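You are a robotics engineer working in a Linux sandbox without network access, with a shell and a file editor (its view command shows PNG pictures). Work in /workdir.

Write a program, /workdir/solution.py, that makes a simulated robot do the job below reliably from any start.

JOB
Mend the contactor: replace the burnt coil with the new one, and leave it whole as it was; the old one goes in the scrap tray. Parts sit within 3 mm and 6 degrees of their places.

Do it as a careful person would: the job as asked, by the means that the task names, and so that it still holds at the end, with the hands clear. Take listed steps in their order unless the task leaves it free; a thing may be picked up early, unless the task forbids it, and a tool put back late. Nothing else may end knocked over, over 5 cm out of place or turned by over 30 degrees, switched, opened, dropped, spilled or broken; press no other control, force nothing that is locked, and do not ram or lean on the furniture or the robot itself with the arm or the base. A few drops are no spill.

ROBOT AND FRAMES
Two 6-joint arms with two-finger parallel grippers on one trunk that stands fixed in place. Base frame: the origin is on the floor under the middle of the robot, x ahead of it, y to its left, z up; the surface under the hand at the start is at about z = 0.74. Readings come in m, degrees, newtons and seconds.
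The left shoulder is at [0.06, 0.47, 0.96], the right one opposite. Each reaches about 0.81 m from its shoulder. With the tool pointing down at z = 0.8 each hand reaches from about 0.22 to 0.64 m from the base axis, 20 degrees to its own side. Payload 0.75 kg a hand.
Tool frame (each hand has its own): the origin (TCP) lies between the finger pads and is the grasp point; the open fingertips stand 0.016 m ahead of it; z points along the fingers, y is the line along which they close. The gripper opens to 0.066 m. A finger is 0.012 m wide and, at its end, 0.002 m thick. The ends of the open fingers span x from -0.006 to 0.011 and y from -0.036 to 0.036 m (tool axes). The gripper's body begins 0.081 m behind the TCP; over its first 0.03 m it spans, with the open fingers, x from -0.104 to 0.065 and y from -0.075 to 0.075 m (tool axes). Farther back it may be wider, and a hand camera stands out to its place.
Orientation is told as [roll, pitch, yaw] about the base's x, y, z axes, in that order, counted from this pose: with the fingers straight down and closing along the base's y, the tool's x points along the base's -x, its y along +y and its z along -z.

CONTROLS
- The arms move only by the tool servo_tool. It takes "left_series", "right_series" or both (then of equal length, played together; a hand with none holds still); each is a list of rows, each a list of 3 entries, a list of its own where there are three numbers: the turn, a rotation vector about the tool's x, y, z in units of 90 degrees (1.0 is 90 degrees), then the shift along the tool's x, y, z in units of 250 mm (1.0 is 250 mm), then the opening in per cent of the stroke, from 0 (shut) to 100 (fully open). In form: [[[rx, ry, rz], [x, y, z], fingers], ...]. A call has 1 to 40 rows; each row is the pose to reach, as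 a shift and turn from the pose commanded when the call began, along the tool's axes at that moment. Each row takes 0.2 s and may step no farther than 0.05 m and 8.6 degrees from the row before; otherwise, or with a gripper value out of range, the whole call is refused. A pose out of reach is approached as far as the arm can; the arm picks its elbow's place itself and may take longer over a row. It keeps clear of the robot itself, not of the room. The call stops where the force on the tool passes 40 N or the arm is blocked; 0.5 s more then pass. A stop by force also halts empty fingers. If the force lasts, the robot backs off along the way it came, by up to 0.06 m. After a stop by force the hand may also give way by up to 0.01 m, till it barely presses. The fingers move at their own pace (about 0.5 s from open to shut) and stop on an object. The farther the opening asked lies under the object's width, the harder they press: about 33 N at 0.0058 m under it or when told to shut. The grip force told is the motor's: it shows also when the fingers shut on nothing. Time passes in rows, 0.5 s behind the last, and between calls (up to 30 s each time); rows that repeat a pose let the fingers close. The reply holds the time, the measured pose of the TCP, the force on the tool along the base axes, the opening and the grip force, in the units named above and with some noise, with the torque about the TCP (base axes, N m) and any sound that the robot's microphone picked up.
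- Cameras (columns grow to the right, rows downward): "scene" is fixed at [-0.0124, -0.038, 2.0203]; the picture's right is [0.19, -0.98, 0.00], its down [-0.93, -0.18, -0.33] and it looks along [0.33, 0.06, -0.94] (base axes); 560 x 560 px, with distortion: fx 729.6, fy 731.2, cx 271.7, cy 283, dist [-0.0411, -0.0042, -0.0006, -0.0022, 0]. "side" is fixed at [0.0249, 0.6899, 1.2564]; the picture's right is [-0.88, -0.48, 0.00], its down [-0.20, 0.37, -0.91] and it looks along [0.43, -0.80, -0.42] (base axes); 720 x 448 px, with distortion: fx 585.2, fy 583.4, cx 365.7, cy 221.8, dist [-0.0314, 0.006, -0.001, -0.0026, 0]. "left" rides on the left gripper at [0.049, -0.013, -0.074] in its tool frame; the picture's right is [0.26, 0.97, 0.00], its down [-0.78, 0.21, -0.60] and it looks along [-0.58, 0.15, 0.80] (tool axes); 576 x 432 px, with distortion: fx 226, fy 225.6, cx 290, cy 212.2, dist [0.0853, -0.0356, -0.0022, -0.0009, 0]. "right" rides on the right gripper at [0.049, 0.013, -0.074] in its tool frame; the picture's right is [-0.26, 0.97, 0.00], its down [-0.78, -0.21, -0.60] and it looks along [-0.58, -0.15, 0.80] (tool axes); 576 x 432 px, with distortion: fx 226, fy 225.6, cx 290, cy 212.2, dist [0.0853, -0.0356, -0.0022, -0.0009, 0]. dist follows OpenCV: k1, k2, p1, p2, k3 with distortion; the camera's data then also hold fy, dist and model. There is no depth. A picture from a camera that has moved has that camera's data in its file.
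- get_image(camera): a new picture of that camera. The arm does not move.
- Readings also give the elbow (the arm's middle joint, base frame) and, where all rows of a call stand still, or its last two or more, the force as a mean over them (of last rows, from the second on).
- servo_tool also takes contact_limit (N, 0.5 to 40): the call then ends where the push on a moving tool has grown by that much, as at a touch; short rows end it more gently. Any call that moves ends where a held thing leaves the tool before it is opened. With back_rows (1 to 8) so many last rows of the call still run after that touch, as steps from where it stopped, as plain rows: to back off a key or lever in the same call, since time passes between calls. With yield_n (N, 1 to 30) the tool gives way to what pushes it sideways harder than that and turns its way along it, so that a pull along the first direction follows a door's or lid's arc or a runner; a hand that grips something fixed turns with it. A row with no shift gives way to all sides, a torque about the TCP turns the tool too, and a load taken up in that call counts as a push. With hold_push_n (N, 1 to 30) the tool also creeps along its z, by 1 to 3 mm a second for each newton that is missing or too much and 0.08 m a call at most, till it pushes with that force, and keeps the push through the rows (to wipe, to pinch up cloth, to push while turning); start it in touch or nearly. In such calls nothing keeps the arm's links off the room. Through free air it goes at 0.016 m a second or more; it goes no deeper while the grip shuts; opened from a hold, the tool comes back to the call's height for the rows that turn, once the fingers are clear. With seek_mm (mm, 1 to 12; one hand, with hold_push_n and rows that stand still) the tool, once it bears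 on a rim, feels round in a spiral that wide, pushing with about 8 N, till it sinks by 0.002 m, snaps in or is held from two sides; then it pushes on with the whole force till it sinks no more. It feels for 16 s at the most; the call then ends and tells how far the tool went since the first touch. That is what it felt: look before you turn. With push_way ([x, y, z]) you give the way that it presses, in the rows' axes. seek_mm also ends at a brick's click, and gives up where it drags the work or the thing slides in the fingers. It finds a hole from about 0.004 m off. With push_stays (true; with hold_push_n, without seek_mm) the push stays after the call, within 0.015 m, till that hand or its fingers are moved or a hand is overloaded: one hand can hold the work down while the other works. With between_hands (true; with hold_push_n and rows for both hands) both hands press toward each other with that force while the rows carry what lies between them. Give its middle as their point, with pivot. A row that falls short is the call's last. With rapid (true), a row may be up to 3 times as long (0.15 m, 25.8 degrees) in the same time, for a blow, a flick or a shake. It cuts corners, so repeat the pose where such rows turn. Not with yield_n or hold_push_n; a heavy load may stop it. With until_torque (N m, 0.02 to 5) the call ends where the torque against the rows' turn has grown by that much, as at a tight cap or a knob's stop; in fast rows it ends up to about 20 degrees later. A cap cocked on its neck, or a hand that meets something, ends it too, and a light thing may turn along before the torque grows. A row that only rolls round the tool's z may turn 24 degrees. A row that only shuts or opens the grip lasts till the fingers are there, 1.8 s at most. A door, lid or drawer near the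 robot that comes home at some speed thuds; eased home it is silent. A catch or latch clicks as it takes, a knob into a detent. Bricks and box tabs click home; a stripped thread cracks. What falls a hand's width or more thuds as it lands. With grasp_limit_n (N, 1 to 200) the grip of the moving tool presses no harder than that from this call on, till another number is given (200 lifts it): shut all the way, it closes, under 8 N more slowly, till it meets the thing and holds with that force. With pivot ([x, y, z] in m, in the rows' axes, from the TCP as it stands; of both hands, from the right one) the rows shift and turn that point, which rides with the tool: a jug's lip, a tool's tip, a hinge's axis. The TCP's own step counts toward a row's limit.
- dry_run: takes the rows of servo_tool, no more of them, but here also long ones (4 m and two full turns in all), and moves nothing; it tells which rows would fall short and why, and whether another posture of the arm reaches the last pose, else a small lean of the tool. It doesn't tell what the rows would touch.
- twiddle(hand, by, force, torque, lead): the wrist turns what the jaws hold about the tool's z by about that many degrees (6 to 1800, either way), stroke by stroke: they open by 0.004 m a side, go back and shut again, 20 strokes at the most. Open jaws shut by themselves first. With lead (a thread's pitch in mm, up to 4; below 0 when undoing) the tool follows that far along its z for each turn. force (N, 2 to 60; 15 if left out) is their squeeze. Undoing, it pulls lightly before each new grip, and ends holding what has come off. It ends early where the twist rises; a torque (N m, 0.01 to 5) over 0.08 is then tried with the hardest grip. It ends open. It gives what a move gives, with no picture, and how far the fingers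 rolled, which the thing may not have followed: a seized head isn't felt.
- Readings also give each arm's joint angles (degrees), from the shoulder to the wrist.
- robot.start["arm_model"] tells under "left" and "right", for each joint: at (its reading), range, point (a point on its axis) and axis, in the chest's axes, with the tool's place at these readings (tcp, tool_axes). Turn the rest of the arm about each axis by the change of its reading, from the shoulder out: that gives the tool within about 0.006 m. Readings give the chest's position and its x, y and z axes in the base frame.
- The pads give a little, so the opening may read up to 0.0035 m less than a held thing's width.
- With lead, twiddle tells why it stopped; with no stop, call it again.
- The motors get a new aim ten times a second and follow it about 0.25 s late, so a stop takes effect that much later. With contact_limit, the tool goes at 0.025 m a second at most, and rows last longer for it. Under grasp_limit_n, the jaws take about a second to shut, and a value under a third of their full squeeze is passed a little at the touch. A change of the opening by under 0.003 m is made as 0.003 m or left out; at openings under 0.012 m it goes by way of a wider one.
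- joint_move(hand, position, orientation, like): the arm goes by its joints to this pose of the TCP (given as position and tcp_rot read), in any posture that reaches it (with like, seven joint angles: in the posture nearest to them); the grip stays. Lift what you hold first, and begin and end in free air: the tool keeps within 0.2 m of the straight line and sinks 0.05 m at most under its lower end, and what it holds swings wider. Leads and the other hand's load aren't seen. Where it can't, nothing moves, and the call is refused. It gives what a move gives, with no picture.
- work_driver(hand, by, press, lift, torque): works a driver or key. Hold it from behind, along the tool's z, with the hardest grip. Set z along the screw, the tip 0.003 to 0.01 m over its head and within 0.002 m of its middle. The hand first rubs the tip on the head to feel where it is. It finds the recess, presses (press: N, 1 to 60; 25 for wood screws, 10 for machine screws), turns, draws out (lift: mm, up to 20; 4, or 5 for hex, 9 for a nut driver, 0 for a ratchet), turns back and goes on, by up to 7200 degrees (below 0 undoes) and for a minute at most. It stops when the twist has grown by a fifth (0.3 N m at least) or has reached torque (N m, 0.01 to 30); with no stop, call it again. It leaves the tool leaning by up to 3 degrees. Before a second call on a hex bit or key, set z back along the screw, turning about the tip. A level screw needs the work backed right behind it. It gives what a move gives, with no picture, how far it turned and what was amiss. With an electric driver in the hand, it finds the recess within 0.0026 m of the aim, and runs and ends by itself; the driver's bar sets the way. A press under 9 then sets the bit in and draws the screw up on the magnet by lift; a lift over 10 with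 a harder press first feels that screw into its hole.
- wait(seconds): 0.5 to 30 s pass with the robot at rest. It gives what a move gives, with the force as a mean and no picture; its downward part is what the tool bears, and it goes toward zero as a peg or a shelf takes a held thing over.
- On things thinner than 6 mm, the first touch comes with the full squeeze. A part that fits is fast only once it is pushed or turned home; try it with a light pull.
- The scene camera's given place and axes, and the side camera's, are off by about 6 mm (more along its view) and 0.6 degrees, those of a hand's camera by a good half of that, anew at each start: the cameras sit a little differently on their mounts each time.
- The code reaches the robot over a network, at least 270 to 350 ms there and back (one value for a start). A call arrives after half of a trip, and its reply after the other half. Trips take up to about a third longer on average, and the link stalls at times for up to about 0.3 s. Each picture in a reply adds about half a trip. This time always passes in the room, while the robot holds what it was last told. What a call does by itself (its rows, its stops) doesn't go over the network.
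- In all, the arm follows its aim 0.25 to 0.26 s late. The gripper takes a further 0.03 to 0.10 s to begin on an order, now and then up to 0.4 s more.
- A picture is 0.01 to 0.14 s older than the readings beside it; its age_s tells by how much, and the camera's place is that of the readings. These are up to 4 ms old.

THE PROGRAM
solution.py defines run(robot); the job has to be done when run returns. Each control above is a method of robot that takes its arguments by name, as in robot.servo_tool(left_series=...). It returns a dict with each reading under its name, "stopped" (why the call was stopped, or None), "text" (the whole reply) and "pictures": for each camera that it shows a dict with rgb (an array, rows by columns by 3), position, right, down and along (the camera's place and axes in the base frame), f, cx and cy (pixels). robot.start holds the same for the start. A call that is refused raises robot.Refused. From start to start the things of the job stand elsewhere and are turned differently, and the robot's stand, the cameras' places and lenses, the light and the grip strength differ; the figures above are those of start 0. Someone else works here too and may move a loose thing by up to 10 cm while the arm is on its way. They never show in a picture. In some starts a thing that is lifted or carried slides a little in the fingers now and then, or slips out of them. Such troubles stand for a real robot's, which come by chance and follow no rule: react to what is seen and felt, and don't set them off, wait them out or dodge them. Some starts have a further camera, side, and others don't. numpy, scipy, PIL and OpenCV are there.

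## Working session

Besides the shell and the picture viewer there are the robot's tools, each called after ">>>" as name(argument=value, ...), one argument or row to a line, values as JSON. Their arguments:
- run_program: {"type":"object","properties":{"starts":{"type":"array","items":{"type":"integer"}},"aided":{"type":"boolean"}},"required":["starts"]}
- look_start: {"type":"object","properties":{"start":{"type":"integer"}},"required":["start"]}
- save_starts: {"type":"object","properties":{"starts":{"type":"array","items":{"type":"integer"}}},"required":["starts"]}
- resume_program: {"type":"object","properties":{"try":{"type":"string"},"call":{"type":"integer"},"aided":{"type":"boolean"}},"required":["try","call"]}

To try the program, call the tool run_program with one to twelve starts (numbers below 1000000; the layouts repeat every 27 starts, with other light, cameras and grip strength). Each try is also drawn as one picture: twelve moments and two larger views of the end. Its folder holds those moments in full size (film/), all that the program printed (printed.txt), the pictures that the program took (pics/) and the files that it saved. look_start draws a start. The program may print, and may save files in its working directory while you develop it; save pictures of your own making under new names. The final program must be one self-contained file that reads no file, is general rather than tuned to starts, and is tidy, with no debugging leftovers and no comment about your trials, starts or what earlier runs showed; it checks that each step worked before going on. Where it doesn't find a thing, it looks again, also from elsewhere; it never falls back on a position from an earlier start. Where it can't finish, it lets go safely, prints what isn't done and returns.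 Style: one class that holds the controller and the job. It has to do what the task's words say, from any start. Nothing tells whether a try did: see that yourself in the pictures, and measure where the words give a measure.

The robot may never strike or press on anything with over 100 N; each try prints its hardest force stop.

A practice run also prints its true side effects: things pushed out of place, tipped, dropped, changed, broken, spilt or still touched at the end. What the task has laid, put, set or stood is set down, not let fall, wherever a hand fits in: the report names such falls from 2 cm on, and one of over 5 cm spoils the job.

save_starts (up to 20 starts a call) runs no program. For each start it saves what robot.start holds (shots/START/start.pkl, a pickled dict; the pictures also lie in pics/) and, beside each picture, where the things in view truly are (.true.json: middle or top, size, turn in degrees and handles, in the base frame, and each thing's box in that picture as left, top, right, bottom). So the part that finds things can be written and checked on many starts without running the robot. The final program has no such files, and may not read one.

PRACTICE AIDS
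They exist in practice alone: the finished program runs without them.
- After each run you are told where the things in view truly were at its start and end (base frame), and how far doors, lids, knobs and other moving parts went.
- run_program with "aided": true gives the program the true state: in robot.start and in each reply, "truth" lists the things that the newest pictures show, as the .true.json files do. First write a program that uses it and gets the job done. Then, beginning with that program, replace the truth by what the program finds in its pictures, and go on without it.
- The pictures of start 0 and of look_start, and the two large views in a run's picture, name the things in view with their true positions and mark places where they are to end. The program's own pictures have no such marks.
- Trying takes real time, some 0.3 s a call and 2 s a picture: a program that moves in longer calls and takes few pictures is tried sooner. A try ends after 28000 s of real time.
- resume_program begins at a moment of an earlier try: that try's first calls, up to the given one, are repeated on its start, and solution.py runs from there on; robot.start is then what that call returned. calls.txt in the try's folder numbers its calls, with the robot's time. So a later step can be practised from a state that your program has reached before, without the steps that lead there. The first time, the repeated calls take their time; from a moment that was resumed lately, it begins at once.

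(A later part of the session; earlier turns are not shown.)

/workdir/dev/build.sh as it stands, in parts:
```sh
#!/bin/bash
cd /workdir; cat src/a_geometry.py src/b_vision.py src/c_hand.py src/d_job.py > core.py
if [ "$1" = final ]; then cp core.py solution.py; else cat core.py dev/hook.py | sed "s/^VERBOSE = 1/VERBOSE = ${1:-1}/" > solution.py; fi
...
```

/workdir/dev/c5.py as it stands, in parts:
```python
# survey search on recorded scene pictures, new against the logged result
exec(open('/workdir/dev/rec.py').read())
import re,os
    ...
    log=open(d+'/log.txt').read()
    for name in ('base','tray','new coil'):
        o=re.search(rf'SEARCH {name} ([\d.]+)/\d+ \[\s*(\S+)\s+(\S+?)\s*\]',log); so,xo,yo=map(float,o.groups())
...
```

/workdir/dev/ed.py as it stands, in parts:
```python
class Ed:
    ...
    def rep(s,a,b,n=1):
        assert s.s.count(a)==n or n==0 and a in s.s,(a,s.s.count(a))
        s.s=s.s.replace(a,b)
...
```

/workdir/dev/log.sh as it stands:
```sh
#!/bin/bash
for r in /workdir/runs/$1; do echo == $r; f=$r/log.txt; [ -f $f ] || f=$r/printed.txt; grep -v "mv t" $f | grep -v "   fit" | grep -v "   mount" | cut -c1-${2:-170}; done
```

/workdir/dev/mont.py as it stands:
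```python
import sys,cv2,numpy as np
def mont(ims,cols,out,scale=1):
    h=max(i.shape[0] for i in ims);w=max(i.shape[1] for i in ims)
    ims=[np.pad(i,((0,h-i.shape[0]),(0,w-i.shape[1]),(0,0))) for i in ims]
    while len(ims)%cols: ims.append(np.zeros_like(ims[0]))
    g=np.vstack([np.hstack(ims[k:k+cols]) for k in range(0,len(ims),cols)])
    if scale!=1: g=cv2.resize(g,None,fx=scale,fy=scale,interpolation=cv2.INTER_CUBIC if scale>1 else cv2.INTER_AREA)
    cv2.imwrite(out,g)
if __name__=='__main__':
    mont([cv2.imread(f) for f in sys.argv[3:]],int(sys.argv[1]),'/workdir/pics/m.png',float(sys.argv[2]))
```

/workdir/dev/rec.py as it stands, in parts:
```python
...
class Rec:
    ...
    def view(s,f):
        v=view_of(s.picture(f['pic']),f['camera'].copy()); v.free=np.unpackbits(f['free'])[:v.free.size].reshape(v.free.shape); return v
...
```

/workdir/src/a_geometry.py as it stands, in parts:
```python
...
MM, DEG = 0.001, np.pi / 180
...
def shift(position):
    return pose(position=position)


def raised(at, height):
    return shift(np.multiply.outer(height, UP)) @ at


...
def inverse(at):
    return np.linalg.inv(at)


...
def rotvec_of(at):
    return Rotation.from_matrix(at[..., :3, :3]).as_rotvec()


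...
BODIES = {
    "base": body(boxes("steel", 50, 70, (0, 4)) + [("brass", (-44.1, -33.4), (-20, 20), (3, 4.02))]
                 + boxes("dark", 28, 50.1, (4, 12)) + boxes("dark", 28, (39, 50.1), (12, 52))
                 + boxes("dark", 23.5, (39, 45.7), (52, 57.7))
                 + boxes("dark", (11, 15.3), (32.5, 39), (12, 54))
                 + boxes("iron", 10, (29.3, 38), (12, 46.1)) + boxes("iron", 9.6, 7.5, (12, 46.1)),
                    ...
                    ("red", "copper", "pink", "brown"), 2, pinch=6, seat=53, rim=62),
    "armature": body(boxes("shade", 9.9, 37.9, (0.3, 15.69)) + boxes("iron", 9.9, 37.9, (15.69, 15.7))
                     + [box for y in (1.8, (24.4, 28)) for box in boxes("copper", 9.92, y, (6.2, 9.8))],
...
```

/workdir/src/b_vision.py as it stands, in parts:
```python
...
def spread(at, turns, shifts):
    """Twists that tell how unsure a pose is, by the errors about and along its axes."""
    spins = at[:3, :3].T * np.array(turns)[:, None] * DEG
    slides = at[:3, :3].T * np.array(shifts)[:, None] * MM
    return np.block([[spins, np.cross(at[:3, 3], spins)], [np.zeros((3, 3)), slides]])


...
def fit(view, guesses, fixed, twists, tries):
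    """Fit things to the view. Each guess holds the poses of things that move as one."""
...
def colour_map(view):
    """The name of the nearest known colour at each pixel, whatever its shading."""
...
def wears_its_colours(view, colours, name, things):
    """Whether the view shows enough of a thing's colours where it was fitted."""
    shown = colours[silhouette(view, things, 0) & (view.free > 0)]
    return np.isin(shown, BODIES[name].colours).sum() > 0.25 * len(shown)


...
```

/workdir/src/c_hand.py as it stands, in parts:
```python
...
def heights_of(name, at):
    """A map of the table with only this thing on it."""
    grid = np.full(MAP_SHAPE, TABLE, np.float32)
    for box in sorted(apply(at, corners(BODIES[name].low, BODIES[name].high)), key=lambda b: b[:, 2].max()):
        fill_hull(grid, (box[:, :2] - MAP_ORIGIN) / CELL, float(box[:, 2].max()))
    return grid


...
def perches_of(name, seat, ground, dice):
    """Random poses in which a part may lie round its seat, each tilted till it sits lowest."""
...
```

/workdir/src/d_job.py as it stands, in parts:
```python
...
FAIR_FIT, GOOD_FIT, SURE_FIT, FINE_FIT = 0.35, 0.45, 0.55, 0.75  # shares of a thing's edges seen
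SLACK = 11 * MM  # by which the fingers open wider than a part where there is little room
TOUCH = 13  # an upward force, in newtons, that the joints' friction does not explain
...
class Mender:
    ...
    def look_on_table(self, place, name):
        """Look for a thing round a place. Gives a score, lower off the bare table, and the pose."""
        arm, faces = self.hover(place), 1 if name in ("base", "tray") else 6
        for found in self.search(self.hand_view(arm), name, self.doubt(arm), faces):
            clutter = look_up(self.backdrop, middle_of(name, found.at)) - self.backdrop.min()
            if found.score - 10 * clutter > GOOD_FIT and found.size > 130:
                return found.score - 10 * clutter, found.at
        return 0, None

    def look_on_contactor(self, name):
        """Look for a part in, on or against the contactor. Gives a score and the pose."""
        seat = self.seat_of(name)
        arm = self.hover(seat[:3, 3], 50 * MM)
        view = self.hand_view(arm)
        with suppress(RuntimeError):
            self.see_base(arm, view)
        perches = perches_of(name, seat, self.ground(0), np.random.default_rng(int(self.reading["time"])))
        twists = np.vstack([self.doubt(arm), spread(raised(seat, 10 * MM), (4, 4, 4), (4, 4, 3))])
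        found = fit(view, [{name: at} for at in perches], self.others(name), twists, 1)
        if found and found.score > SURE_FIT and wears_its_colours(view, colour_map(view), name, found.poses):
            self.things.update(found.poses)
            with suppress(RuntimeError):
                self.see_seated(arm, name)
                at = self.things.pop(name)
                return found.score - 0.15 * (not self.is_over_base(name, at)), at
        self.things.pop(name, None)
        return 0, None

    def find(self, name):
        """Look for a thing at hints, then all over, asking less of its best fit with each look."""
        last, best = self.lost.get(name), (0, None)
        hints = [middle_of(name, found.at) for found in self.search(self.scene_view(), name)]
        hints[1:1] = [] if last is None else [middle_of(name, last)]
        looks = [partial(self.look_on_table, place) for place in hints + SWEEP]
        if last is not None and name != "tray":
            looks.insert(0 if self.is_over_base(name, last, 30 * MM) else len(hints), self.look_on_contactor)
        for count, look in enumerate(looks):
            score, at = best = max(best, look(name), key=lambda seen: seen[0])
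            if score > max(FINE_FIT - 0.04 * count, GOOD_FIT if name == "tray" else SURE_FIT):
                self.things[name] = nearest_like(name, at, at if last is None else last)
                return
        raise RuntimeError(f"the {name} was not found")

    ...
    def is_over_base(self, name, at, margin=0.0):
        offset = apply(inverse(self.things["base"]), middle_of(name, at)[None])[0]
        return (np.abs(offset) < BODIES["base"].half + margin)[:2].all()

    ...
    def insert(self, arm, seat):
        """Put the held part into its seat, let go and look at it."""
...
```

```bash
cd /workdir && cat > dev/s2.py <<'E'
exec(open('/workdir/dev/rec.py').read())
order=['new coil','armature','carrier','cover']
for run in sys.argv[1:]:
    R=Rec(run); done=set()
    for i,f in enumerate(R.fits[:-1]):
        g=f['guesses'][0]; nx=R.fits[i+1]
        if 'base' in g and f['found'] and f['found']['score']>.45 and nx['pic']==f['pic'] and nx['tries']==6 and len(nx['guesses'])==1:
            name=list(nx['guesses'][0])[0]
            if name in done or name not in order[:3]: continue
            done.add(name)
            v=R.view(nx); things={**nx['fixed'],**nx['guesses'][0]}; base=things['base']
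            for ask in (order[order.index(name)+1],)+((name,) if name!='carrier' else ()):
                oth={k:a for k,a in things.items() if k!=ask}
                ground=np.max([heights_of(k,a) for k,a in oth.items()],0)
                seat=raised(base,BODIES[ask].seat); t0=time.time()
                P=perches_of(ask,seat,ground,np.random.default_rng(i))
                tw=np.vstack([spread(shift(v.camera[:3,3]),[.5]*3,[1.2]*3),spread(raised(seat,0.01),(4,4,4),(4,4,3))])
                r=fit(v,[{ask:p} for p in P],oth,tw,1); d=inverse(seat)@r.poses[ask]
                print(run,f['pic'],ask,'PRESENT' if ask==name else 'absent',f'{r.score:.2f}/{r.size:.0f}',wears_its_colours(v,colour_map(v),ask,r.poses),d[:3,3]*1000,(rotvec_of(d)/DEG).round(),round(time.time()-t0),flush=True)
E
export OMP_NUM_THREADS=1 OPENBLAS_NUM_THREADS=1; (python3 dev/s2.py 028_start70 028_start69 028_start54 028_start73 > /tmp/a.txt &  python3 dev/s2.py 028_start77 028_start78 028_start80 028_start81 > /tmp/b.txt; wait); cat /tmp/a.txt /tmp/b.txt | sort -k3,5 | cut -c5-
```

```text
start78 35 armature PRESENT 0.75/208 True [ 0.61 -1.9   4.1 ] [-9.  1.  1.] 5
start69 35 armature PRESENT 0.76/149 True [ 0.43 -1.93  0.34] [-2.  1. -1.] 6
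start80 11 armature PRESENT 0.80/182 True [-0.68  0.31  0.27] [-0.  0. -0.] 4
start81 32 armature PRESENT 0.81/228 True [ 0.77 -4.35 -1.06] [-3.  0. -1.] 6
start70 29 armature PRESENT 0.86/168 True [ 1.05 -1.26 -0.79] [-2.  0. -0.] 5
start54 33 armature PRESENT 0.87/244 True [ 0.05 -0.36  1.93] [-0.  1.  0.] 6
start77 32 armature PRESENT 0.93/187 True [ 1.09 -1.06  0.11] [-3. -1. -1.] 6
start73 33 armature PRESENT 0.97/180 True [ 1.23 -1.06 -0.52] [-3. -2. -1.] 6
start81 26 armature absent 0.52/176 True [-23.65  13.8  -21.11] [-37. -35.  26.] 7
start54 27 armature absent 0.53/179 True [-58.47  19.51 -27.67] [ 2. 92.  1.] 8
start70 23 armature absent 0.55/163 True [-11.66  -8.47  11.95] [-19.   2.   7.] 7
start78 27 armature absent 0.59/111 True [-20.4   35.11  16.52] [25.  3. -6.] 7
start77 26 armature absent 0.61/118 True [-11.77  25.73   6.6 ] [17.  0. -2.] 6
start80 29 armature absent 0.64/148 True [ 27.94  -7.66 -37.62] [-15.  37. -13.] 7
start69 26 armature absent 0.68/210 False [ -6.31 -53.35  21.42] [-33. -72. -57.] 7
start73 25 armature absent 0.92/91 True [-36.28  23.91 -48.07] [ 3. -4. -1.] 7
start54 33 carrier absent 0.49/271 False [-9.6  17.92 26.6 ] [ 1. 91.  0.] 8
start78 35 carrier absent 0.52/233 False [ 9.5  -4.52 29.3 ] [ -2. -89.   1.] 7
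start70 29 carrier absent 0.55/294 False [11.36 19.67 26.85] [  1. -88.  -1.] 8
start80 11 carrier absent 0.59/206 False [ 28.23 -26.17  16.58] [14. 37. 39.] 6
start77 32 carrier absent 0.59/249 False [10.66 12.52 25.57] [ -0. -91.  -0.] 8
start81 32 carrier absent 0.61/278 False [10.51 15.8  25.93] [  2. -90.  -1.] 8
start73 33 carrier absent 0.65/345 False [-9.73 10.61 26.03] [-1. 88. -1.] 8
start69 35 carrier absent 0.71/171 True [-40.56  10.45 -14.48] [-27. -71.  34.] 8
start69 41 cover absent 0.29/115 False [-27.2   16.57  -2.44] [-19. -74.  18.] 13
start70 38 cover absent 0.36/76 False [11.07 52.06 38.97] [-10. -99.  22.] 13
start78 44 cover absent 0.37/162 False [  9.41 -36.12   1.47] [45. 27. 20.] 14
start54 40 cover absent 0.37/166 False [10.78 24.77 44.71] [ -1. -91.   0.] 13
start77 38 cover absent 0.38/194 False [10.26 -1.78 48.47] [ -2. -92.   4.] 12
start73 40 cover absent 0.38/206 False [12.38 -9.   49.38] [  -3. -100.    1.] 13
start81 38 cover absent 0.38/232 False [-22.32  11.45   3.19] [  5. -66.   4.] 13
start80 42 cover absent 0.41/198 False [  1.09 -53.15  -0.61] [40.  2. -5.] 13
start54 27 new coil PRESENT 0.88/250 True [ 0.38 -0.35  0.61] [0. 0. 0.] 11
start69 26 new coil PRESENT 0.81/227 True [ 0.42 -1.42  0.3 ] [-1.  0. -0.] 10
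start70 23 new coil PRESENT 0.91/214 True [0.34 0.36 0.5 ] [1. 0. 1.] 10
start73 25 new coil PRESENT 0.76/258 True [ 0.34 -0.44  0.51] [-0.  0. -0.] 11
start77 26 new coil PRESENT 0.69/331 True [0.48 0.25 1.62] [ 1. -1.  0.] 10
start78 27 new coil PRESENT 0.86/260 True [-0.37  0.1   0.65] [0. 0. 0.] 12
start80 29 new coil PRESENT 0.86/281 True [ 0.25 -0.31  0.66] [0. 1. 0.] 11
start81 26 new coil PRESENT 0.86/269 True [ 0.42 -0.52  0.46] [-0.  0.  0.] 11
```

```bash
cd /workdir && python3 - <<'E'
exec(open('/workdir/dev/ed.py').read())
with Ed('src/d_job.py') as e:
    e.rep("SLACK = 11 * MM","LEAST_SIZE = 130  # pixels of edge without which a thing sought from close by is not believed\nSLACK = 11 * MM")
    e.rep("found.size > 130:","found.size > LEAST_SIZE:")
    e.rep('''        if found and found.score > SURE_FIT and wears_its_colours(view, colour_map(view), name, found.poses):
''','''        if (found and found.score > SURE_FIT and found.size > LEAST_SIZE
                and wears_its_colours(view, colour_map(view), name, found.poses)):
''')
    e.rep('''            looks.insert(0 if self.is_over_base(name, last, 30 * MM) else len(hints), self.look_on_contactor)
''','''            near = self.is_over_base(name, last, 30 * MM)
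            looks.insert(0 if near else len(hints), self.look_on_contactor)
''')
E
dev/build.sh 2; awk 'length>108 {print FILENAME": "FNR": "length}' src/*.py
```

```text
1424 core.py
```

>>> run_program(
  starts=[82,83,84,85,86,87,88,89,90,91,92,93],
)

```text
start 82: the program ran to its end; ended at 442 s after 291 calls; force stops 0; side effects: none; picture: runs/030_start82/film.png
truly, at the start (base frame, m): new coil middle [0.4, -0.048, 0.755], turned 18.0 degrees; arc cover middle [0.5, 0.195, 0.809], turned -90.0 degrees; burnt coil middle [0.5, 0.195, 0.767], turned -90.0 degrees; scrap tray top [0.505, -0.02, 0.744], turned -90.0 degrees; scrap tray middle [0.505, -0.02, 0.755], turned -90.0 degrees; brown plug middle [0.385, -0.221, 0.746], turned -90.0 degrees; green plug middle [0.345, -0.233, 0.746], turned -90.0 degrees; blue plug middle [0.425, -0.221, 0.746], turned -90.0 degrees; grey plug middle [0.305, -0.245, 0.746], turned -90.0 degrees; black plug middle [0.465, -0.233, 0.746], turned -90.0 degrees
truly, at the end (base frame, m): new coil middle [0.501, 0.194, 0.767], turned -90.0 degrees; arc cover middle [0.5, 0.195, 0.809], turned -90.0 degrees; burnt coil middle [0.502, -0.023, 0.759], turned -44.0 degrees; scrap tray top [0.505, -0.02, 0.744], turned -90.0 degrees; grey plug middle [0.305, -0.245, 0.746], turned -90.0 degrees; green plug middle [0.345, -0.233, 0.746], turned -90.0 degrees; brown plug middle [0.385, -0.221, 0.746], turned -90.0 degrees; blue plug middle [0.425, -0.221, 0.746], turned -90.0 degrees; black plug middle [0.465, -0.233, 0.746], turned -90.0 degrees
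  t=434 call 287 HEARD snap STOP None F=[-13.3, 8.7, 23.3] w=0.0
END t 442.1 calls 291 pics 53 cpu 55

start 83: the program ran to its end; ended at 408 s after 268 calls; force stops 0; side effects: none; picture: runs/030_start83/film.png
truly, at the start (base frame, m): new coil middle [0.34, 0.041, 0.755], turned -177.0 degrees; arc cover middle [0.45, 0.095, 0.809], turned -90.0 degrees; burnt coil middle [0.45, 0.095, 0.767], turned -90.0 degrees; scrap tray top [0.412, -0.08, 0.744], turned -176.0 degrees; scrap tray middle [0.412, -0.08, 0.755], turned -176.0 degrees; leaflet middle [0.636, 0.079, 0.873], turned -82.0 degrees; brown plug middle [0.335, -0.321, 0.746], turned -90.0 degrees; blue plug middle [0.375, -0.321, 0.746], turned -90.0 degrees; green plug middle [0.295, -0.333, 0.746], turned -90.0 degrees; black plug middle [0.415, -0.333, 0.746], turned -90.0 degrees; grey plug middle [0.255, -0.345, 0.746], turned -90.0 degrees
truly, at the end (base frame, m): new coil middle [0.451, 0.094, 0.767], turned -90.0 degrees; arc cover middle [0.45, 0.095, 0.809], turned -90.0 degrees; burnt coil middle [0.412, -0.08, 0.759], turned -130.0 degrees; scrap tray top [0.412, -0.08, 0.744], turned -176.0 degrees; green plug middle [0.295, -0.333, 0.746], turned -90.0 degrees; grey plug middle [0.255, -0.345, 0.746], turned -90.0 degrees; brown plug middle [0.335, -0.321, 0.746], turned -90.0 degrees; blue plug middle [0.375, -0.321, 0.746], turned -90.0 degrees; black plug middle [0.415, -0.333, 0.746], turned -90.0 degrees
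  t=399 call 264 HEARD snap STOP None F=[1.3, -2.7, 24.2] w=0.0
END t 407.5 calls 268 pics 50 cpu 49

start 84: the program ran to its end; ended at 445 s after 289 calls; force stops 1, the hardest at 40 N; side effects: none; picture: runs/030_start84/film.png
truly, at the start (base frame, m): new coil middle [0.299, -0.109, 0.755], turned -146.0 degrees; arc cover middle [0.35, -0.005, 0.809], turned -90.0 degrees; burnt coil middle [0.35, -0.005, 0.767], turned -90.0 degrees; scrap tray top [0.355, -0.22, 0.744], turned -90.0 degrees; leaflet middle [0.572, -0.047, 0.873], turned -79.0 degrees; scrap tray middle [0.355, -0.22, 0.755], turned -90.0 degrees; blue plug middle [0.275, -0.421, 0.746], turned -90.0 degrees; brown plug middle [0.235, -0.421, 0.746], turned -90.0 degrees; black plug middle [0.315, -0.433, 0.746], turned -90.0 degrees; green plug middle [0.195, -0.433, 0.746], turned -90.0 degrees
truly, at the end (base frame, m): new coil middle [0.35, -0.005, 0.767], turned -86.0 degrees; arc cover middle [0.35, -0.005, 0.809], turned -90.0 degrees; burnt coil middle [0.355, -0.22, 0.759], turned -135.0 degrees; scrap tray top [0.355, -0.22, 0.744], turned -90.0 degrees; black plug middle [0.315, -0.433, 0.746], turned -90.0 degrees; blue plug middle [0.275, -0.421, 0.746], turned -90.0 degrees; brown plug middle [0.235, -0.421, 0.746], turned -90.0 degrees; green plug middle [0.195, -0.433, 0.746], turned -90.0 degrees; grey plug middle [0.155, -0.445, 0.746], turned -90.0 degrees; scrap tray middle [0.355, -0.22, 0.755], turned -90.0 degrees; wiring chart middle [0.681, -0.551, 0.873], turned -96.0 degrees
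Trouble: the carrier is not where it was expected.
Trouble: stopped in row 16 (left hand): the force on the tool passed its limit at 40 N (th
  t=436 call 285 HEARD snap STOP None F=[1.4, 0.6, 25.0] w=0.0
END t 445.0 calls 289 pics 54 cpu 55

start 85: the program ran to its end; ended at 405 s after 261 calls; force stops 0; side effects: none; picture: runs/030_start85/film.png
truly, at the start (base frame, m): new coil middle [0.329, 0.031, 0.755], turned 119.0 degrees; arc cover middle [0.45, 0.095, 0.809], turned -90.0 degrees; burnt coil middle [0.45, 0.095, 0.767], turned -90.0 degrees; scrap tray top [0.455, -0.12, 0.744], turned -90.0 degrees; scrap tray middle [0.455, -0.12, 0.755], turned -90.0 degrees; brown plug middle [0.335, -0.321, 0.746], turned -90.0 degrees; blue plug middle [0.375, -0.321, 0.746], turned -90.0 degrees; green plug middle [0.295, -0.333, 0.746], turned -90.0 degrees; black plug middle [0.415, -0.333, 0.746], turned -90.0 degrees; grey plug middle [0.255, -0.345, 0.746], turned -90.0 degrees; leaflet middle [0.654, 0.085, 0.873], turned -92.0 degrees
truly, at the end (base frame, m): new coil middle [0.451, 0.095, 0.767], turned -90.0 degrees; arc cover middle [0.45, 0.095, 0.809], turned -90.0 degrees; burnt coil middle [0.454, -0.122, 0.759], turned -135.0 degrees; scrap tray top [0.455, -0.12, 0.744], turned -90.0 degrees; green plug middle [0.295, -0.333, 0.746], turned -90.0 degrees; grey plug middle [0.255, -0.345, 0.746], turned -90.0 degrees; brown plug middle [0.335, -0.321, 0.746], turned -90.0 degrees; blue plug middle [0.375, -0.321, 0.746], turned -90.0 degrees; black plug middle [0.415, -0.333, 0.746], turned -90.0 degrees; scrap tray middle [0.455, -0.12, 0.755], turned -90.0 degrees; wiring chart middle [0.749, -0.42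, 0.873], turned -90.0 degrees
  t=395 call 257 HEARD snap STOP None F=[-5.8, 3.8, 20.7] w=0.0
END t 404.6 calls 261 pics 46 cpu 46

start 86: the program ran to its end; ended at 441 s after 280 calls; force stops 0; side effects: none; picture: runs/030_start86/film.png
truly, at the start (base frame, m): new coil middle [0.353, 0.118, 0.755], turned -172.0 degrees; arc cover middle [0.45, 0.045, 0.809], turned -90.0 degrees; burnt coil middle [0.45, 0.045, 0.767], turned -90.0 degrees; scrap tray top [0.455, -0.17, 0.744], turned -90.0 degrees; scrap tray middle [0.455, -0.17, 0.755], turned -90.0 degrees; blue plug middle [0.375, -0.371, 0.746], turned -90.0 degrees; brown plug middle [0.335, -0.371, 0.746], turned -90.0 degrees; black plug middle [0.415, -0.383, 0.746], turned -90.0 degrees; green plug middle [0.295, -0.383, 0.746], turned -90.0 degrees; grey plug middle [0.255, -0.395, 0.746], turned -90.0 degrees; leaflet middle [0.695, 0.024, 0.873], turned -76.0 degrees
truly, at the end (base frame, m): new coil middle [0.451, 0.045, 0.767], turned -90.0 degrees; arc cover middle [0.45, 0.045, 0.809], turned -90.0 degrees; burnt coil middle [0.456, -0.171, 0.759], turned -135.0 degrees; scrap tray top [0.455, -0.17, 0.744], turned -90.0 degrees; green plug middle [0.295, -0.383, 0.746], turned -90.0 degrees; brown plug middle [0.335, -0.371, 0.746], turned -90.0 degrees; blue plug middle [0.375, -0.371, 0.746], turned -90.0 degrees; grey plug middle [0.255, -0.395, 0.746], turned -90.0 degrees; black plug middle [0.415, -0.383, 0.746], turned -90.0 degrees; scrap tray middle [0.455, -0.17, 0.755], turned -90.0 degrees; wiring chart middle [0.749, -0.47, 0.873], turned -90.0 degrees
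  t=431 call 276 HEARD snap STOP None F=[5.0, -3.0, 22.7] w=0.0
END t 440.9 calls 280 pics 50 cpu 49

start 87: the program ran to its end; ended at 405 s after 258 calls; force stops 0; side effects: none; picture: runs/030_start87/film.png
truly, at the start (base frame, m): new coil middle [0.476, 0.073, 0.755], turned 66.0 degrees; arc cover middle [0.35, 0.045, 0.809], turned -90.0 degrees; burnt coil middle [0.35, 0.045, 0.767], turned -90.0 degrees; scrap tray top [0.355, -0.17, 0.744], turned -90.0 degrees; scrap tray middle [0.355, -0.17, 0.755], turned -90.0 degrees; blue plug middle [0.275, -0.371, 0.746], turned -90.0 degrees; leaflet middle [0.63, -0.017, 0.873], turned -92.0 degrees; black plug middle [0.315, -0.383, 0.746], turned -90.0 degrees; brown plug middle [0.235, -0.371, 0.746], turned -90.0 degrees; green plug middle [0.195, -0.383, 0.746], turned -90.0 degrees
truly, at the end (base frame, m): new coil middle [0.351, 0.044, 0.767], turned -90.0 degrees; arc cover middle [0.35, 0.045, 0.809], turned -90.0 degrees; burnt coil middle [0.357, -0.167, 0.759], turned -105.0 degrees; scrap tray top [0.356, -0.17, 0.744], turned -90.0 degrees; black plug middle [0.315, -0.383, 0.746], turned -90.0 degrees; blue plug middle [0.275, -0.371, 0.746], turned -90.0 degrees; brown plug middle [0.235, -0.371, 0.746], turned -90.0 degrees; green plug middle [0.195, -0.383, 0.746], turned -90.0 degrees; grey plug middle [0.155, -0.395, 0.746], turned -90.0 degrees; wiring chart middle [0.649, -0.47, 0.873], turned -90.0 degrees; scrap tray middle [0.356, -0.17, 0.755], turned -90.0 degrees
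Trouble: the carrier is not where it was expected.
  t=396 call 254 HEARD snap STOP None F=[5.0, -10.5, 23.6] w=0.0
END t 405.2 calls 258 pics 50 cpu 55

start 88: the program ran to its end; ended at 348 s after 226 calls; force stops 0; side effects: none; picture: runs/030_start88/film.png
truly, at the start (base frame, m): new coil middle [0.491, 0.188, 0.755], turned 89.0 degrees; arc cover middle [0.4, 0.145, 0.809], turned -90.0 degrees; burnt coil middle [0.4, 0.145, 0.767], turned -90.0 degrees; scrap tray top [0.405, -0.07, 0.744], turned -90.0 degrees; scrap tray middle [0.405, -0.07, 0.755], turned -90.0 degrees; blue plug middle [0.325, -0.271, 0.746], turned -90.0 degrees; brown plug middle [0.285, -0.271, 0.746], turned -90.0 degrees; black plug middle [0.365, -0.283, 0.746], turned -90.0 degrees; green plug middle [0.245, -0.283, 0.746], turned -90.0 degrees; leaflet middle [0.676, 0.122, 0.873], turned -103.0 degrees; grey plug middle [0.205, -0.295, 0.746], turned -90.0 degrees
truly, at the end (base frame, m): new coil middle [0.4, 0.145, 0.767], turned -90.0 degrees; arc cover middle [0.4, 0.145, 0.809], turned -90.0 degrees; burnt coil middle [0.402, -0.071, 0.759], turned -45.0 degrees; scrap tray top [0.405, -0.07, 0.744], turned -90.0 degrees; black plug middle [0.365, -0.283, 0.746], turned -90.0 degrees; blue plug middle [0.325, -0.271, 0.746], turned -90.0 degrees; brown plug middle [0.285, -0.271, 0.746], turned -90.0 degrees; green plug middle [0.245, -0.283, 0.746], turned -90.0 degrees; grey plug middle [0.205, -0.295, 0.746], turned -90.0 degrees; wiring chart middle [0.699, -0.37, 0.873], turned -90.0 degrees
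  t=340 call 222 HEARD snap STOP None F=[1.4, -1.0, 21.7] w=0.0
END t 348.0 calls 226 pics 43 cpu 49

start 89: the program ran to its end; ended at 596 s after 355 calls; force stops 4, the hardest at 40 N; side effects: none; picture: runs/030_start89/film.png
truly, at the start (base frame, m): new coil middle [0.314, -0.069, 0.755], turned 100.0 degrees; arc cover middle [0.4, 0.045, 0.809], turned -90.0 degrees; burnt coil middle [0.4, 0.045, 0.767], turned -90.0 degrees; scrap tray top [0.405, -0.17, 0.744], turned -90.0 degrees; scrap tray middle [0.405, -0.17, 0.755], turned -90.0 degrees; blue plug middle [0.325, -0.371, 0.746], turned -90.0 degrees; brown plug middle [0.285, -0.371, 0.746], turned -90.0 degrees; black plug middle [0.365, -0.383, 0.746], turned -90.0 degrees; green plug middle [0.245, -0.383, 0.746], turned -90.0 degrees; grey plug middle [0.205, -0.395, 0.746], turned -90.0 degrees; leaflet middle [0.717, 0.089, 0.873], turned -89.0 degrees
truly, at the end (base frame, m): new coil middle [0.4, 0.045, 0.767], turned -90.0 degrees; arc cover middle [0.4, 0.045, 0.809], turned -90.0 degrees; burnt coil middle [0.401, -0.17, 0.759], turned -180.0 degrees; scrap tray top [0.405, -0.169, 0.744], turned -90.0 degrees; black plug middle [0.365, -0.383, 0.746], turned -90.0 degrees; blue plug middle [0.325, -0.371, 0.746], turned -90.0 degrees; brown plug middle [0.285, -0.371, 0.746], turned -90.0 degrees; green plug middle [0.245, -0.383, 0.746], turned -90.0 degrees; grey plug middle [0.205, -0.395, 0.746], turned -90.0 degrees; scrap tray middle [0.405, -0.169, 0.755], turned -90.0 degrees; wiring chart middle [0.699, -0.47, 0.873], turned -90.0 degrees
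Trouble: stopped in row 11 (left hand): the force on the tool passed its limit at 40 N (th
Trouble: stopped in row 21 (left hand): the force on the tool passed its limit at 40 N (th
Trouble: stopped in row 7 (left hand): the force on the tool passed its limit at 40 N (the
Trouble: stopped in row 12 (left hand): the force on the tool passed its limit at 40 N (th
Trouble: the cover has swung round in the fingers.
  t=587 call 351 HEARD snap STOP None F=[-0.7, -1.1, 18.1] w=0.0
END t 595.6 calls 355 pics 64 cpu 85

start 90: the program ran to its end; ended at 469 s after 303 calls; force stops 0; side effects: none; picture: runs/030_start90/film.png
truly, at the start (base frame, m): new coil middle [0.291, -0.033, 0.755], turned -134.0 degrees; arc cover middle [0.45, 0.095, 0.809], turned -90.0 degrees; burnt coil middle [0.45, 0.095, 0.767], turned -90.0 degrees; scrap tray top [0.319, -0.144, 0.744], turned -1.0 degrees; scrap tray middle [0.319, -0.144, 0.755], turned -1.0 degrees; brown plug middle [0.335, -0.321, 0.746], turned -90.0 degrees; green plug middle [0.295, -0.333, 0.746], turned -90.0 degrees; blue plug middle [0.375, -0.321, 0.746], turned -90.0 degrees; grey plug middle [0.255, -0.345, 0.746], turned -90.0 degrees; black plug middle [0.415, -0.333, 0.746], turned -90.0 degrees; leaflet middle [0.643, 0.019, 0.873], turned -90.0 degrees
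truly, at the end (base frame, m): new coil middle [0.451, 0.094, 0.767], turned -90.0 degrees; arc cover middle [0.45, 0.095, 0.809], turned -90.0 degrees; burnt coil middle [0.319, -0.144, 0.759], turned -136.0 degrees; scrap tray top [0.319, -0.144, 0.744], turned -1.0 degrees; green plug middle [0.295, -0.333, 0.746], turned -90.0 degrees; brown plug middle [0.335, -0.321, 0.746], turned -90.0 degrees; grey plug middle [0.255, -0.345, 0.746], turned -90.0 degrees; blue plug middle [0.375, -0.321, 0.746], turned -90.0 degrees; black plug middle [0.415, -0.333, 0.746], turned -90.0 degrees; scrap tray middle [0.319, -0.144, 0.755], turned -1.0 degrees; wiring chart middle [0.749, -0.42, 0.873], turned -90.0 degrees
Trouble: the burnt coil is not where it was expected.
  t=460 call 299 HEARD snap STOP None F=[0.4, 0.5, 22.1] w=0.0
END t 468.6 calls 303 pics 56 cpu 65

start 91: the program ran to its end; ended at 362 s after 246 calls; force stops 0; side effects: none; picture: runs/030_start91/film.png
truly, at the start (base frame, m): new coil middle [0.329, 0.025, 0.755], turned 70.0 degrees; arc cover middle [0.5, 0.145, 0.809], turned -90.0 degrees; burnt coil middle [0.5, 0.145, 0.767], turned -90.0 degrees; scrap tray top [0.487, 0.009, 0.744], turned -84.0 degrees; scrap tray middle [0.487, 0.009, 0.755], turned -84.0 degrees; brown plug middle [0.385, -0.271, 0.746], turned -90.0 degrees; green plug middle [0.345, -0.283, 0.746], turned -90.0 degrees; blue plug middle [0.425, -0.271, 0.746], turned -90.0 degrees; grey plug middle [0.305, -0.295, 0.746], turned -90.0 degrees; black plug middle [0.465, -0.283, 0.746], turned -90.0 degrees
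truly, at the end (base frame, m): new coil middle [0.501, 0.144, 0.767], turned -90.0 degrees; arc cover middle [0.5, 0.145, 0.809], turned -90.0 degrees; burnt coil middle [0.485, 0.011, 0.759], turned -39.0 degrees; scrap tray top [0.487, 0.009, 0.744], turned -84.0 degrees; grey plug middle [0.305, -0.295, 0.746], turned -90.0 degrees; green plug middle [0.345, -0.283, 0.746], turned -90.0 degrees; brown plug middle [0.385, -0.271, 0.746], turned -90.0 degrees; blue plug middle [0.425, -0.271, 0.746], turned -90.0 degrees; black plug middle [0.465, -0.283, 0.746], turned -90.0 degrees
  t=354 call 242 HEARD snap STOP None F=[-18.4, 15.0, 20.5] w=0.0
END t 362.2 calls 246 pics 47 cpu 47

start 92: the program ran to its end; ended at 483 s after 293 calls; force stops 0; side effects: none; picture: runs/030_start92/film.png
truly, at the start (base frame, m): new coil middle [0.322, -0.048, 0.755], turned 125.0 degrees; arc cover middle [0.5, 0.095, 0.809], turned -90.0 degrees; burnt coil middle [0.5, 0.095, 0.767], turned -90.0 degrees; scrap tray top [0.493, -0.067, 0.744], turned -106.0 degrees; scrap tray middle [0.493, -0.067, 0.755], turned -106.0 degrees; brown plug middle [0.385, -0.321, 0.746], turned -90.0 degrees; green plug middle [0.345, -0.333, 0.746], turned -90.0 degrees; blue plug middle [0.425, -0.321, 0.746], turned -90.0 degrees; grey plug middle [0.305, -0.345, 0.746], turned -90.0 degrees; black plug middle [0.465, -0.333, 0.746], turned -90.0 degrees; leaflet middle [0.775, 0.054, 0.873], turned -89.0 degrees
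truly, at the end (base frame, m): new coil middle [0.501, 0.094, 0.767], turned -90.0 degrees; arc cover middle [0.5, 0.095, 0.809], turned -90.0 degrees; burnt coil middle [0.493, -0.066, 0.759], turned -136.0 degrees; scrap tray top [0.493, -0.067, 0.744], turned -106.0 degrees; grey plug middle [0.305, -0.345, 0.746], turned -90.0 degrees; green plug middle [0.345, -0.333, 0.746], turned -90.0 degrees; brown plug middle [0.385, -0.321, 0.746], turned -90.0 degrees; blue plug middle [0.425, -0.321, 0.746], turned -90.0 degrees; black plug middle [0.465, -0.333, 0.746], turned -90.0 degrees
  t=473 call 289 HEARD snap STOP None F=[0.6, 2.8, 18.1] w=0.0
END t 482.4 calls 293 pics 51 cpu 54

start 93: the program ran to its end; ended at 348 s after 222 calls; force stops 0; side effects: none; picture: runs/030_start93/film.png
truly, at the start (base frame, m): new coil middle [0.332, -0.021, 0.755], turned 150.0 degrees; arc cover middle [0.45, 0.195, 0.809], turned -90.0 degrees; burnt coil middle [0.45, 0.195, 0.767], turned -90.0 degrees; scrap tray top [0.325, 0.156, 0.744], turned 11.0 degrees; scrap tray middle [0.325, 0.156, 0.755], turned 11.0 degrees; brown plug middle [0.335, -0.221, 0.746], turned -90.0 degrees; blue plug middle [0.375, -0.221, 0.746], turned -90.0 degrees; green plug middle [0.295, -0.233, 0.746], turned -90.0 degrees; black plug middle [0.415, -0.233, 0.746], turned -90.0 degrees; grey plug middle [0.255, -0.245, 0.746], turned -90.0 degrees; leaflet middle [0.632, 0.168, 0.873], turned -85.0 degrees
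truly, at the end (base frame, m): new coil middle [0.45, 0.195, 0.767], turned -90.0 degrees; arc cover middle [0.45, 0.195, 0.809], turned -90.0 degrees; burnt coil middle [0.324, 0.157, 0.759], turned -49.0 degrees; scrap tray top [0.325, 0.156, 0.744], turned 11.0 degrees; grey plug middle [0.255, -0.245, 0.746], turned -90.0 degrees; green plug middle [0.295, -0.233, 0.746], turned -90.0 degrees; brown plug middle [0.335, -0.221, 0.746], turned -90.0 degrees; black plug middle [0.415, -0.233, 0.746], turned -90.0 degrees; blue plug middle [0.375, -0.221, 0.746], turned -90.0 degrees; scrap tray middle [0.325, 0.156, 0.755], turned 11.0 degrees; leaflet middle [0.632, 0.168, 0.873], turned -85.0 degrees
  t=338 call 218 HEARD snap STOP None F=[4.0, -2.0, 27.7] w=0.0
END t 347.4 calls 222 pics 42 cpu 42
```

```bash
cd /workdir && dev/log.sh 030_start89 200 | sed -n '/cover->seat/,$p' | cut -c1-200 | head -70; dev/log.sh 030_start84 200 | grep -n -B12 -A14 "STOP stopped" | cut -c1-200
```

```text
t=419 call 246 p47 PLAN cover->seat left via=seat up=[-0.  0.  1.]>[0. 0. 1.] from [280.74 241.53 770.15] lean 5 span 0.306 roll 56 to [400.86  72.59 822.15] lean 5 span 0.514 roll 44
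  t=432 descend touch=False e=[-0.55  0.44 -0.29] F=[-4.5, 2.5, 6.2]
  t=434 grip 55.0 F=[-2.0, 1.1, 5.7] skew=[ 0.79 -1.98 -2.12] off=[0.64 4.81 0.66]
  t=439 call 259 HEARD None STOP stopped in row 11 (left hand): the force on the tool passed its limit at 40 N (the readings are from after the stop); the commanded pose is now the measured one F=[12.
Trouble: stopped in row 11 (left hand): the force on the tool passed its limit at 40 N (the readings are from after the stop); the commanded pose is now the measured one.
  t=448 call 262 HEARD None STOP stopped in row 21 (left hand): the force on the tool passed its limit at 40 N (the readings are from after the stop); the commanded pose is now the measured one F=[-3.
Trouble: stopped in row 21 (left hand): the force on the tool passed its limit at 40 N (the readings are from after the stop); the commanded pose is now the measured one.
  t=453 call 265 HEARD None STOP stopped in row 7 (left hand): the force on the tool passed its limit at 40 N (the readings are from after the stop); the commanded pose is now the measured one F=[-9.0
Trouble: stopped in row 7 (left hand): the force on the tool passed its limit at 40 N (the readings are from after the stop); the commanded pose is now the measured one.
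  t=459 call 268 HEARD None STOP stopped in row 12 (left hand): the force on the tool passed its limit at 40 N (the readings are from after the stop); the commanded pose is now the measured one F=[-6.
Trouble: stopped in row 12 (left hand): the force on the tool passed its limit at 40 N (the readings are from after the stop); the commanded pose is now the measured one.
Trouble: the cover has swung round in the fingers.
  t=476 p51 grip moved [0.13 0.41 3.66] [-1.2  -2.09  0.5 ]
  t=484 descend touch=True e=[ 0.66 -0.43 22.62] F=[-4.7, 9.6, 11.5]
t=492 call 288 p53 PLAN cover->seat left via=aside up=[-0.  1.  0.]>[0. 0. 1.] from [286.52  19.62 825.31] lean -35 span 0.566 roll -51 to [280.    35.31 764.37] lean 55 span 0.358 roll 156
  t=506 descend touch=False e=[ 0.77  0.43 -0.22] F=[-14.3, 20.6, 2.4]
  t=507 grip 55.0 F=[-6.4, 9.1, 3.8] skew=[ 0.56 -1.85 -2.01] off=[ 0.43  4.98 -3.41]
  t=516 p55 grip moved [-9.07  0.04  5.3 ] [-0.05 -2.66 -0.13]
  t=521 descend touch=True e=[ 1.41  0.26 30.39] F=[-5.4, 4.8, 14.0]
t=526 call 310 p57 PLAN cover->seat left via=seat up=[ 0. -0.  1.]>[0. 0. 1.] from [281.52  19.69 770.15] lean 5 span 0.486 roll 29 to [400.86  72.59 822.15] lean 5 span 0.514 roll 44
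  t=542 descend touch=False e=[-0.26 -0.12  1.33] F=[-1.5, 5.5, 2.8]
  t=546 grip 55.0 F=[-0.6, 1.3, 5.0] skew=[ 0.62 -2.21 -2.01] off=[ 0.43  4.98 -0.23]
  t=566 p62 entered [-0.3   0.64  2.46] [-0.27  0.86  0.  ]
  t=569 descend touch=True e=[0.75 0.07 9.76] F=[0.9, -1.8, 17.5]
  t=569 sunk True [ 0.38 -0.12  1.9 ] [-0.4   0.74  0.01]
  t=574 SEATED? cover [0.29 0.17 0.62] [-0.01 -0.01  0.04]
  t=578 grip 0.0 F=[5.6, -5.8, -5.9] skew=[ 0.36 -2.14 -2.05] off=[0.8  6.39 0.75]
  t=587 call 351 HEARD snap STOP None F=[-0.7, -1.1, 18.1] w=0.0
END t 595.6 calls 355 pics 64 cpu 85
31-  t=222 grip 19.5 F=[-7.8, -6.6, 4.5] skew=[-1.63  0.48  3.26] off=[ 8.53 -2.53  2.09]
32-  t=240 p30 entered [-1.12 -0.35  7.41] [-0.89  0.54  0.41]
33-  t=244 descend touch=True e=[1.03 0.94 8.02] F=[-12.0, -21.7, 13.5]
34-  t=244 sunk True [0.88 0.53 0.01] [-0.91  0.36  0.07]
35-  t=250 SEATED? armature [0.4  0.4  0.07] [-0.    0.    0.12]
36-t=250 call 169 p32 PLAN carrier->seat left via=seat up=[0. 0. 1.]>[0. 0. 1.] from [441.16 221.23 764.03] lean 15 span 0.429 roll 77 to [357.59  -0.59 817.03] lean 15 span 0.516 roll 39
37-Trouble: the carrier is not where it was expected.
38-  t=273 p33 SEARCH carrier 0.72/111 [498.01 204.96] up=[0. 0. 1.]; 0.70/111 [497.84 204.34] up=[0. 0. 1.]; 0.40/110 [496.94 225.88] up=[0. 0. 1.];
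39-  t=278 p34 SEARCH carrier 0.83/327 [498.94 206.66] up=[0. 0. 1.]; 0.82/329 [498.99 206.65] up=[0. 0. 1.]; 0.83/313 [498.99 206.67] up=[0. 0. 1.];
40-t=278 call 180 p35 PLAN carrier->seat left via=seat up=[0. 0. 1.]>[0. 0. 1.] from [498.69 210.46 763.77] lean 20 span 0.475 roll 81 to [357.57   0.98 816.77] lean 20 span 0.501 roll 44
41-  t=295 descend touch=False e=[-0.04  0.2   0.59] F=[0.1, 0.2, 5.2]
42-  t=297 grip 31.3 F=[4.8, -0.6, 6.4] skew=[-0.54  1.39  0.17] off=[8.39 6.75 3.16]
43:  t=303 call 192 HEARD None STOP stopped in row 16 (left hand): the force on the tool passed its limit at 40 N (the readings are from after the stop); the commanded pose is now the measured one F=[
44-Trouble: stopped in row 16 (left hand): the force on the tool passed its limit at 40 N (the readings are from after the stop); the commanded pose is now the measured one.
45-  t=312 p38 grip moved [ 1.    0.12 -0.01] [-0.07 -7.47  0.56]
46-  t=319 descend touch=True e=[ 1.76 -1.31 25.23] F=[-7.5, 5.8, 12.1]
47-t=327 call 208 p40 PLAN carrier->seat left via=seat up=[-0. -0.  1.]>[0. 0. 1.] from [459.52 217.43 764.03] lean 15 span 0.439 roll -72 to [357.59  -0.59 817.03] lean 15 span 0.516 roll 38
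48-  t=339 descend touch=False e=[ 1.77 -1.46  1.52] F=[0.3, -0.7, 5.6]
49-  t=341 grip 31.2 F=[-8.0, 7.9, 5.1] skew=[-0.55  2.12  0.17] off=[8.39 6.75 1.96]
50-  t=354 p44 entered [ 1.65 -1.58  7.67] [ 0.57 -0.38 -0.18]
51-  t=360 descend touch=True e=[ 1.63 -2.89  8.09] F=[-9.0, 11.9, 11.6]
52-  t=360 sunk True [ 1.66 -3.18  0.11] [-0.68 -0.16 -0.14]
53-  t=366 SEATED? carrier [ 0.59 -2.11  0.24] [ 0.    0.   -0.06]
54-t=366 call 237 p46 PLAN cover->seat left via=seat up=[-0.  0.  1.]>[0. 0. 1.] from [340.85 200.99 770.16] lean 10 span 0.365 roll 59 to [357.39  19.83 822.16] lean 10 span 0.514 roll 37
55-  t=382 descend touch=False e=[ 0.64 -1.19  1.  ] F=[-4.0, 3.2, 6.1]
56-  t=383 grip 55.0 F=[-3.3, 2.9, 7.5] skew=[-0.17  0.97  0.17] off=[8.39 6.75 2.96]
57-  t=409 p52 entered [-0.34  1.22  4.91] [-0.21  0.59 -0.23]
```

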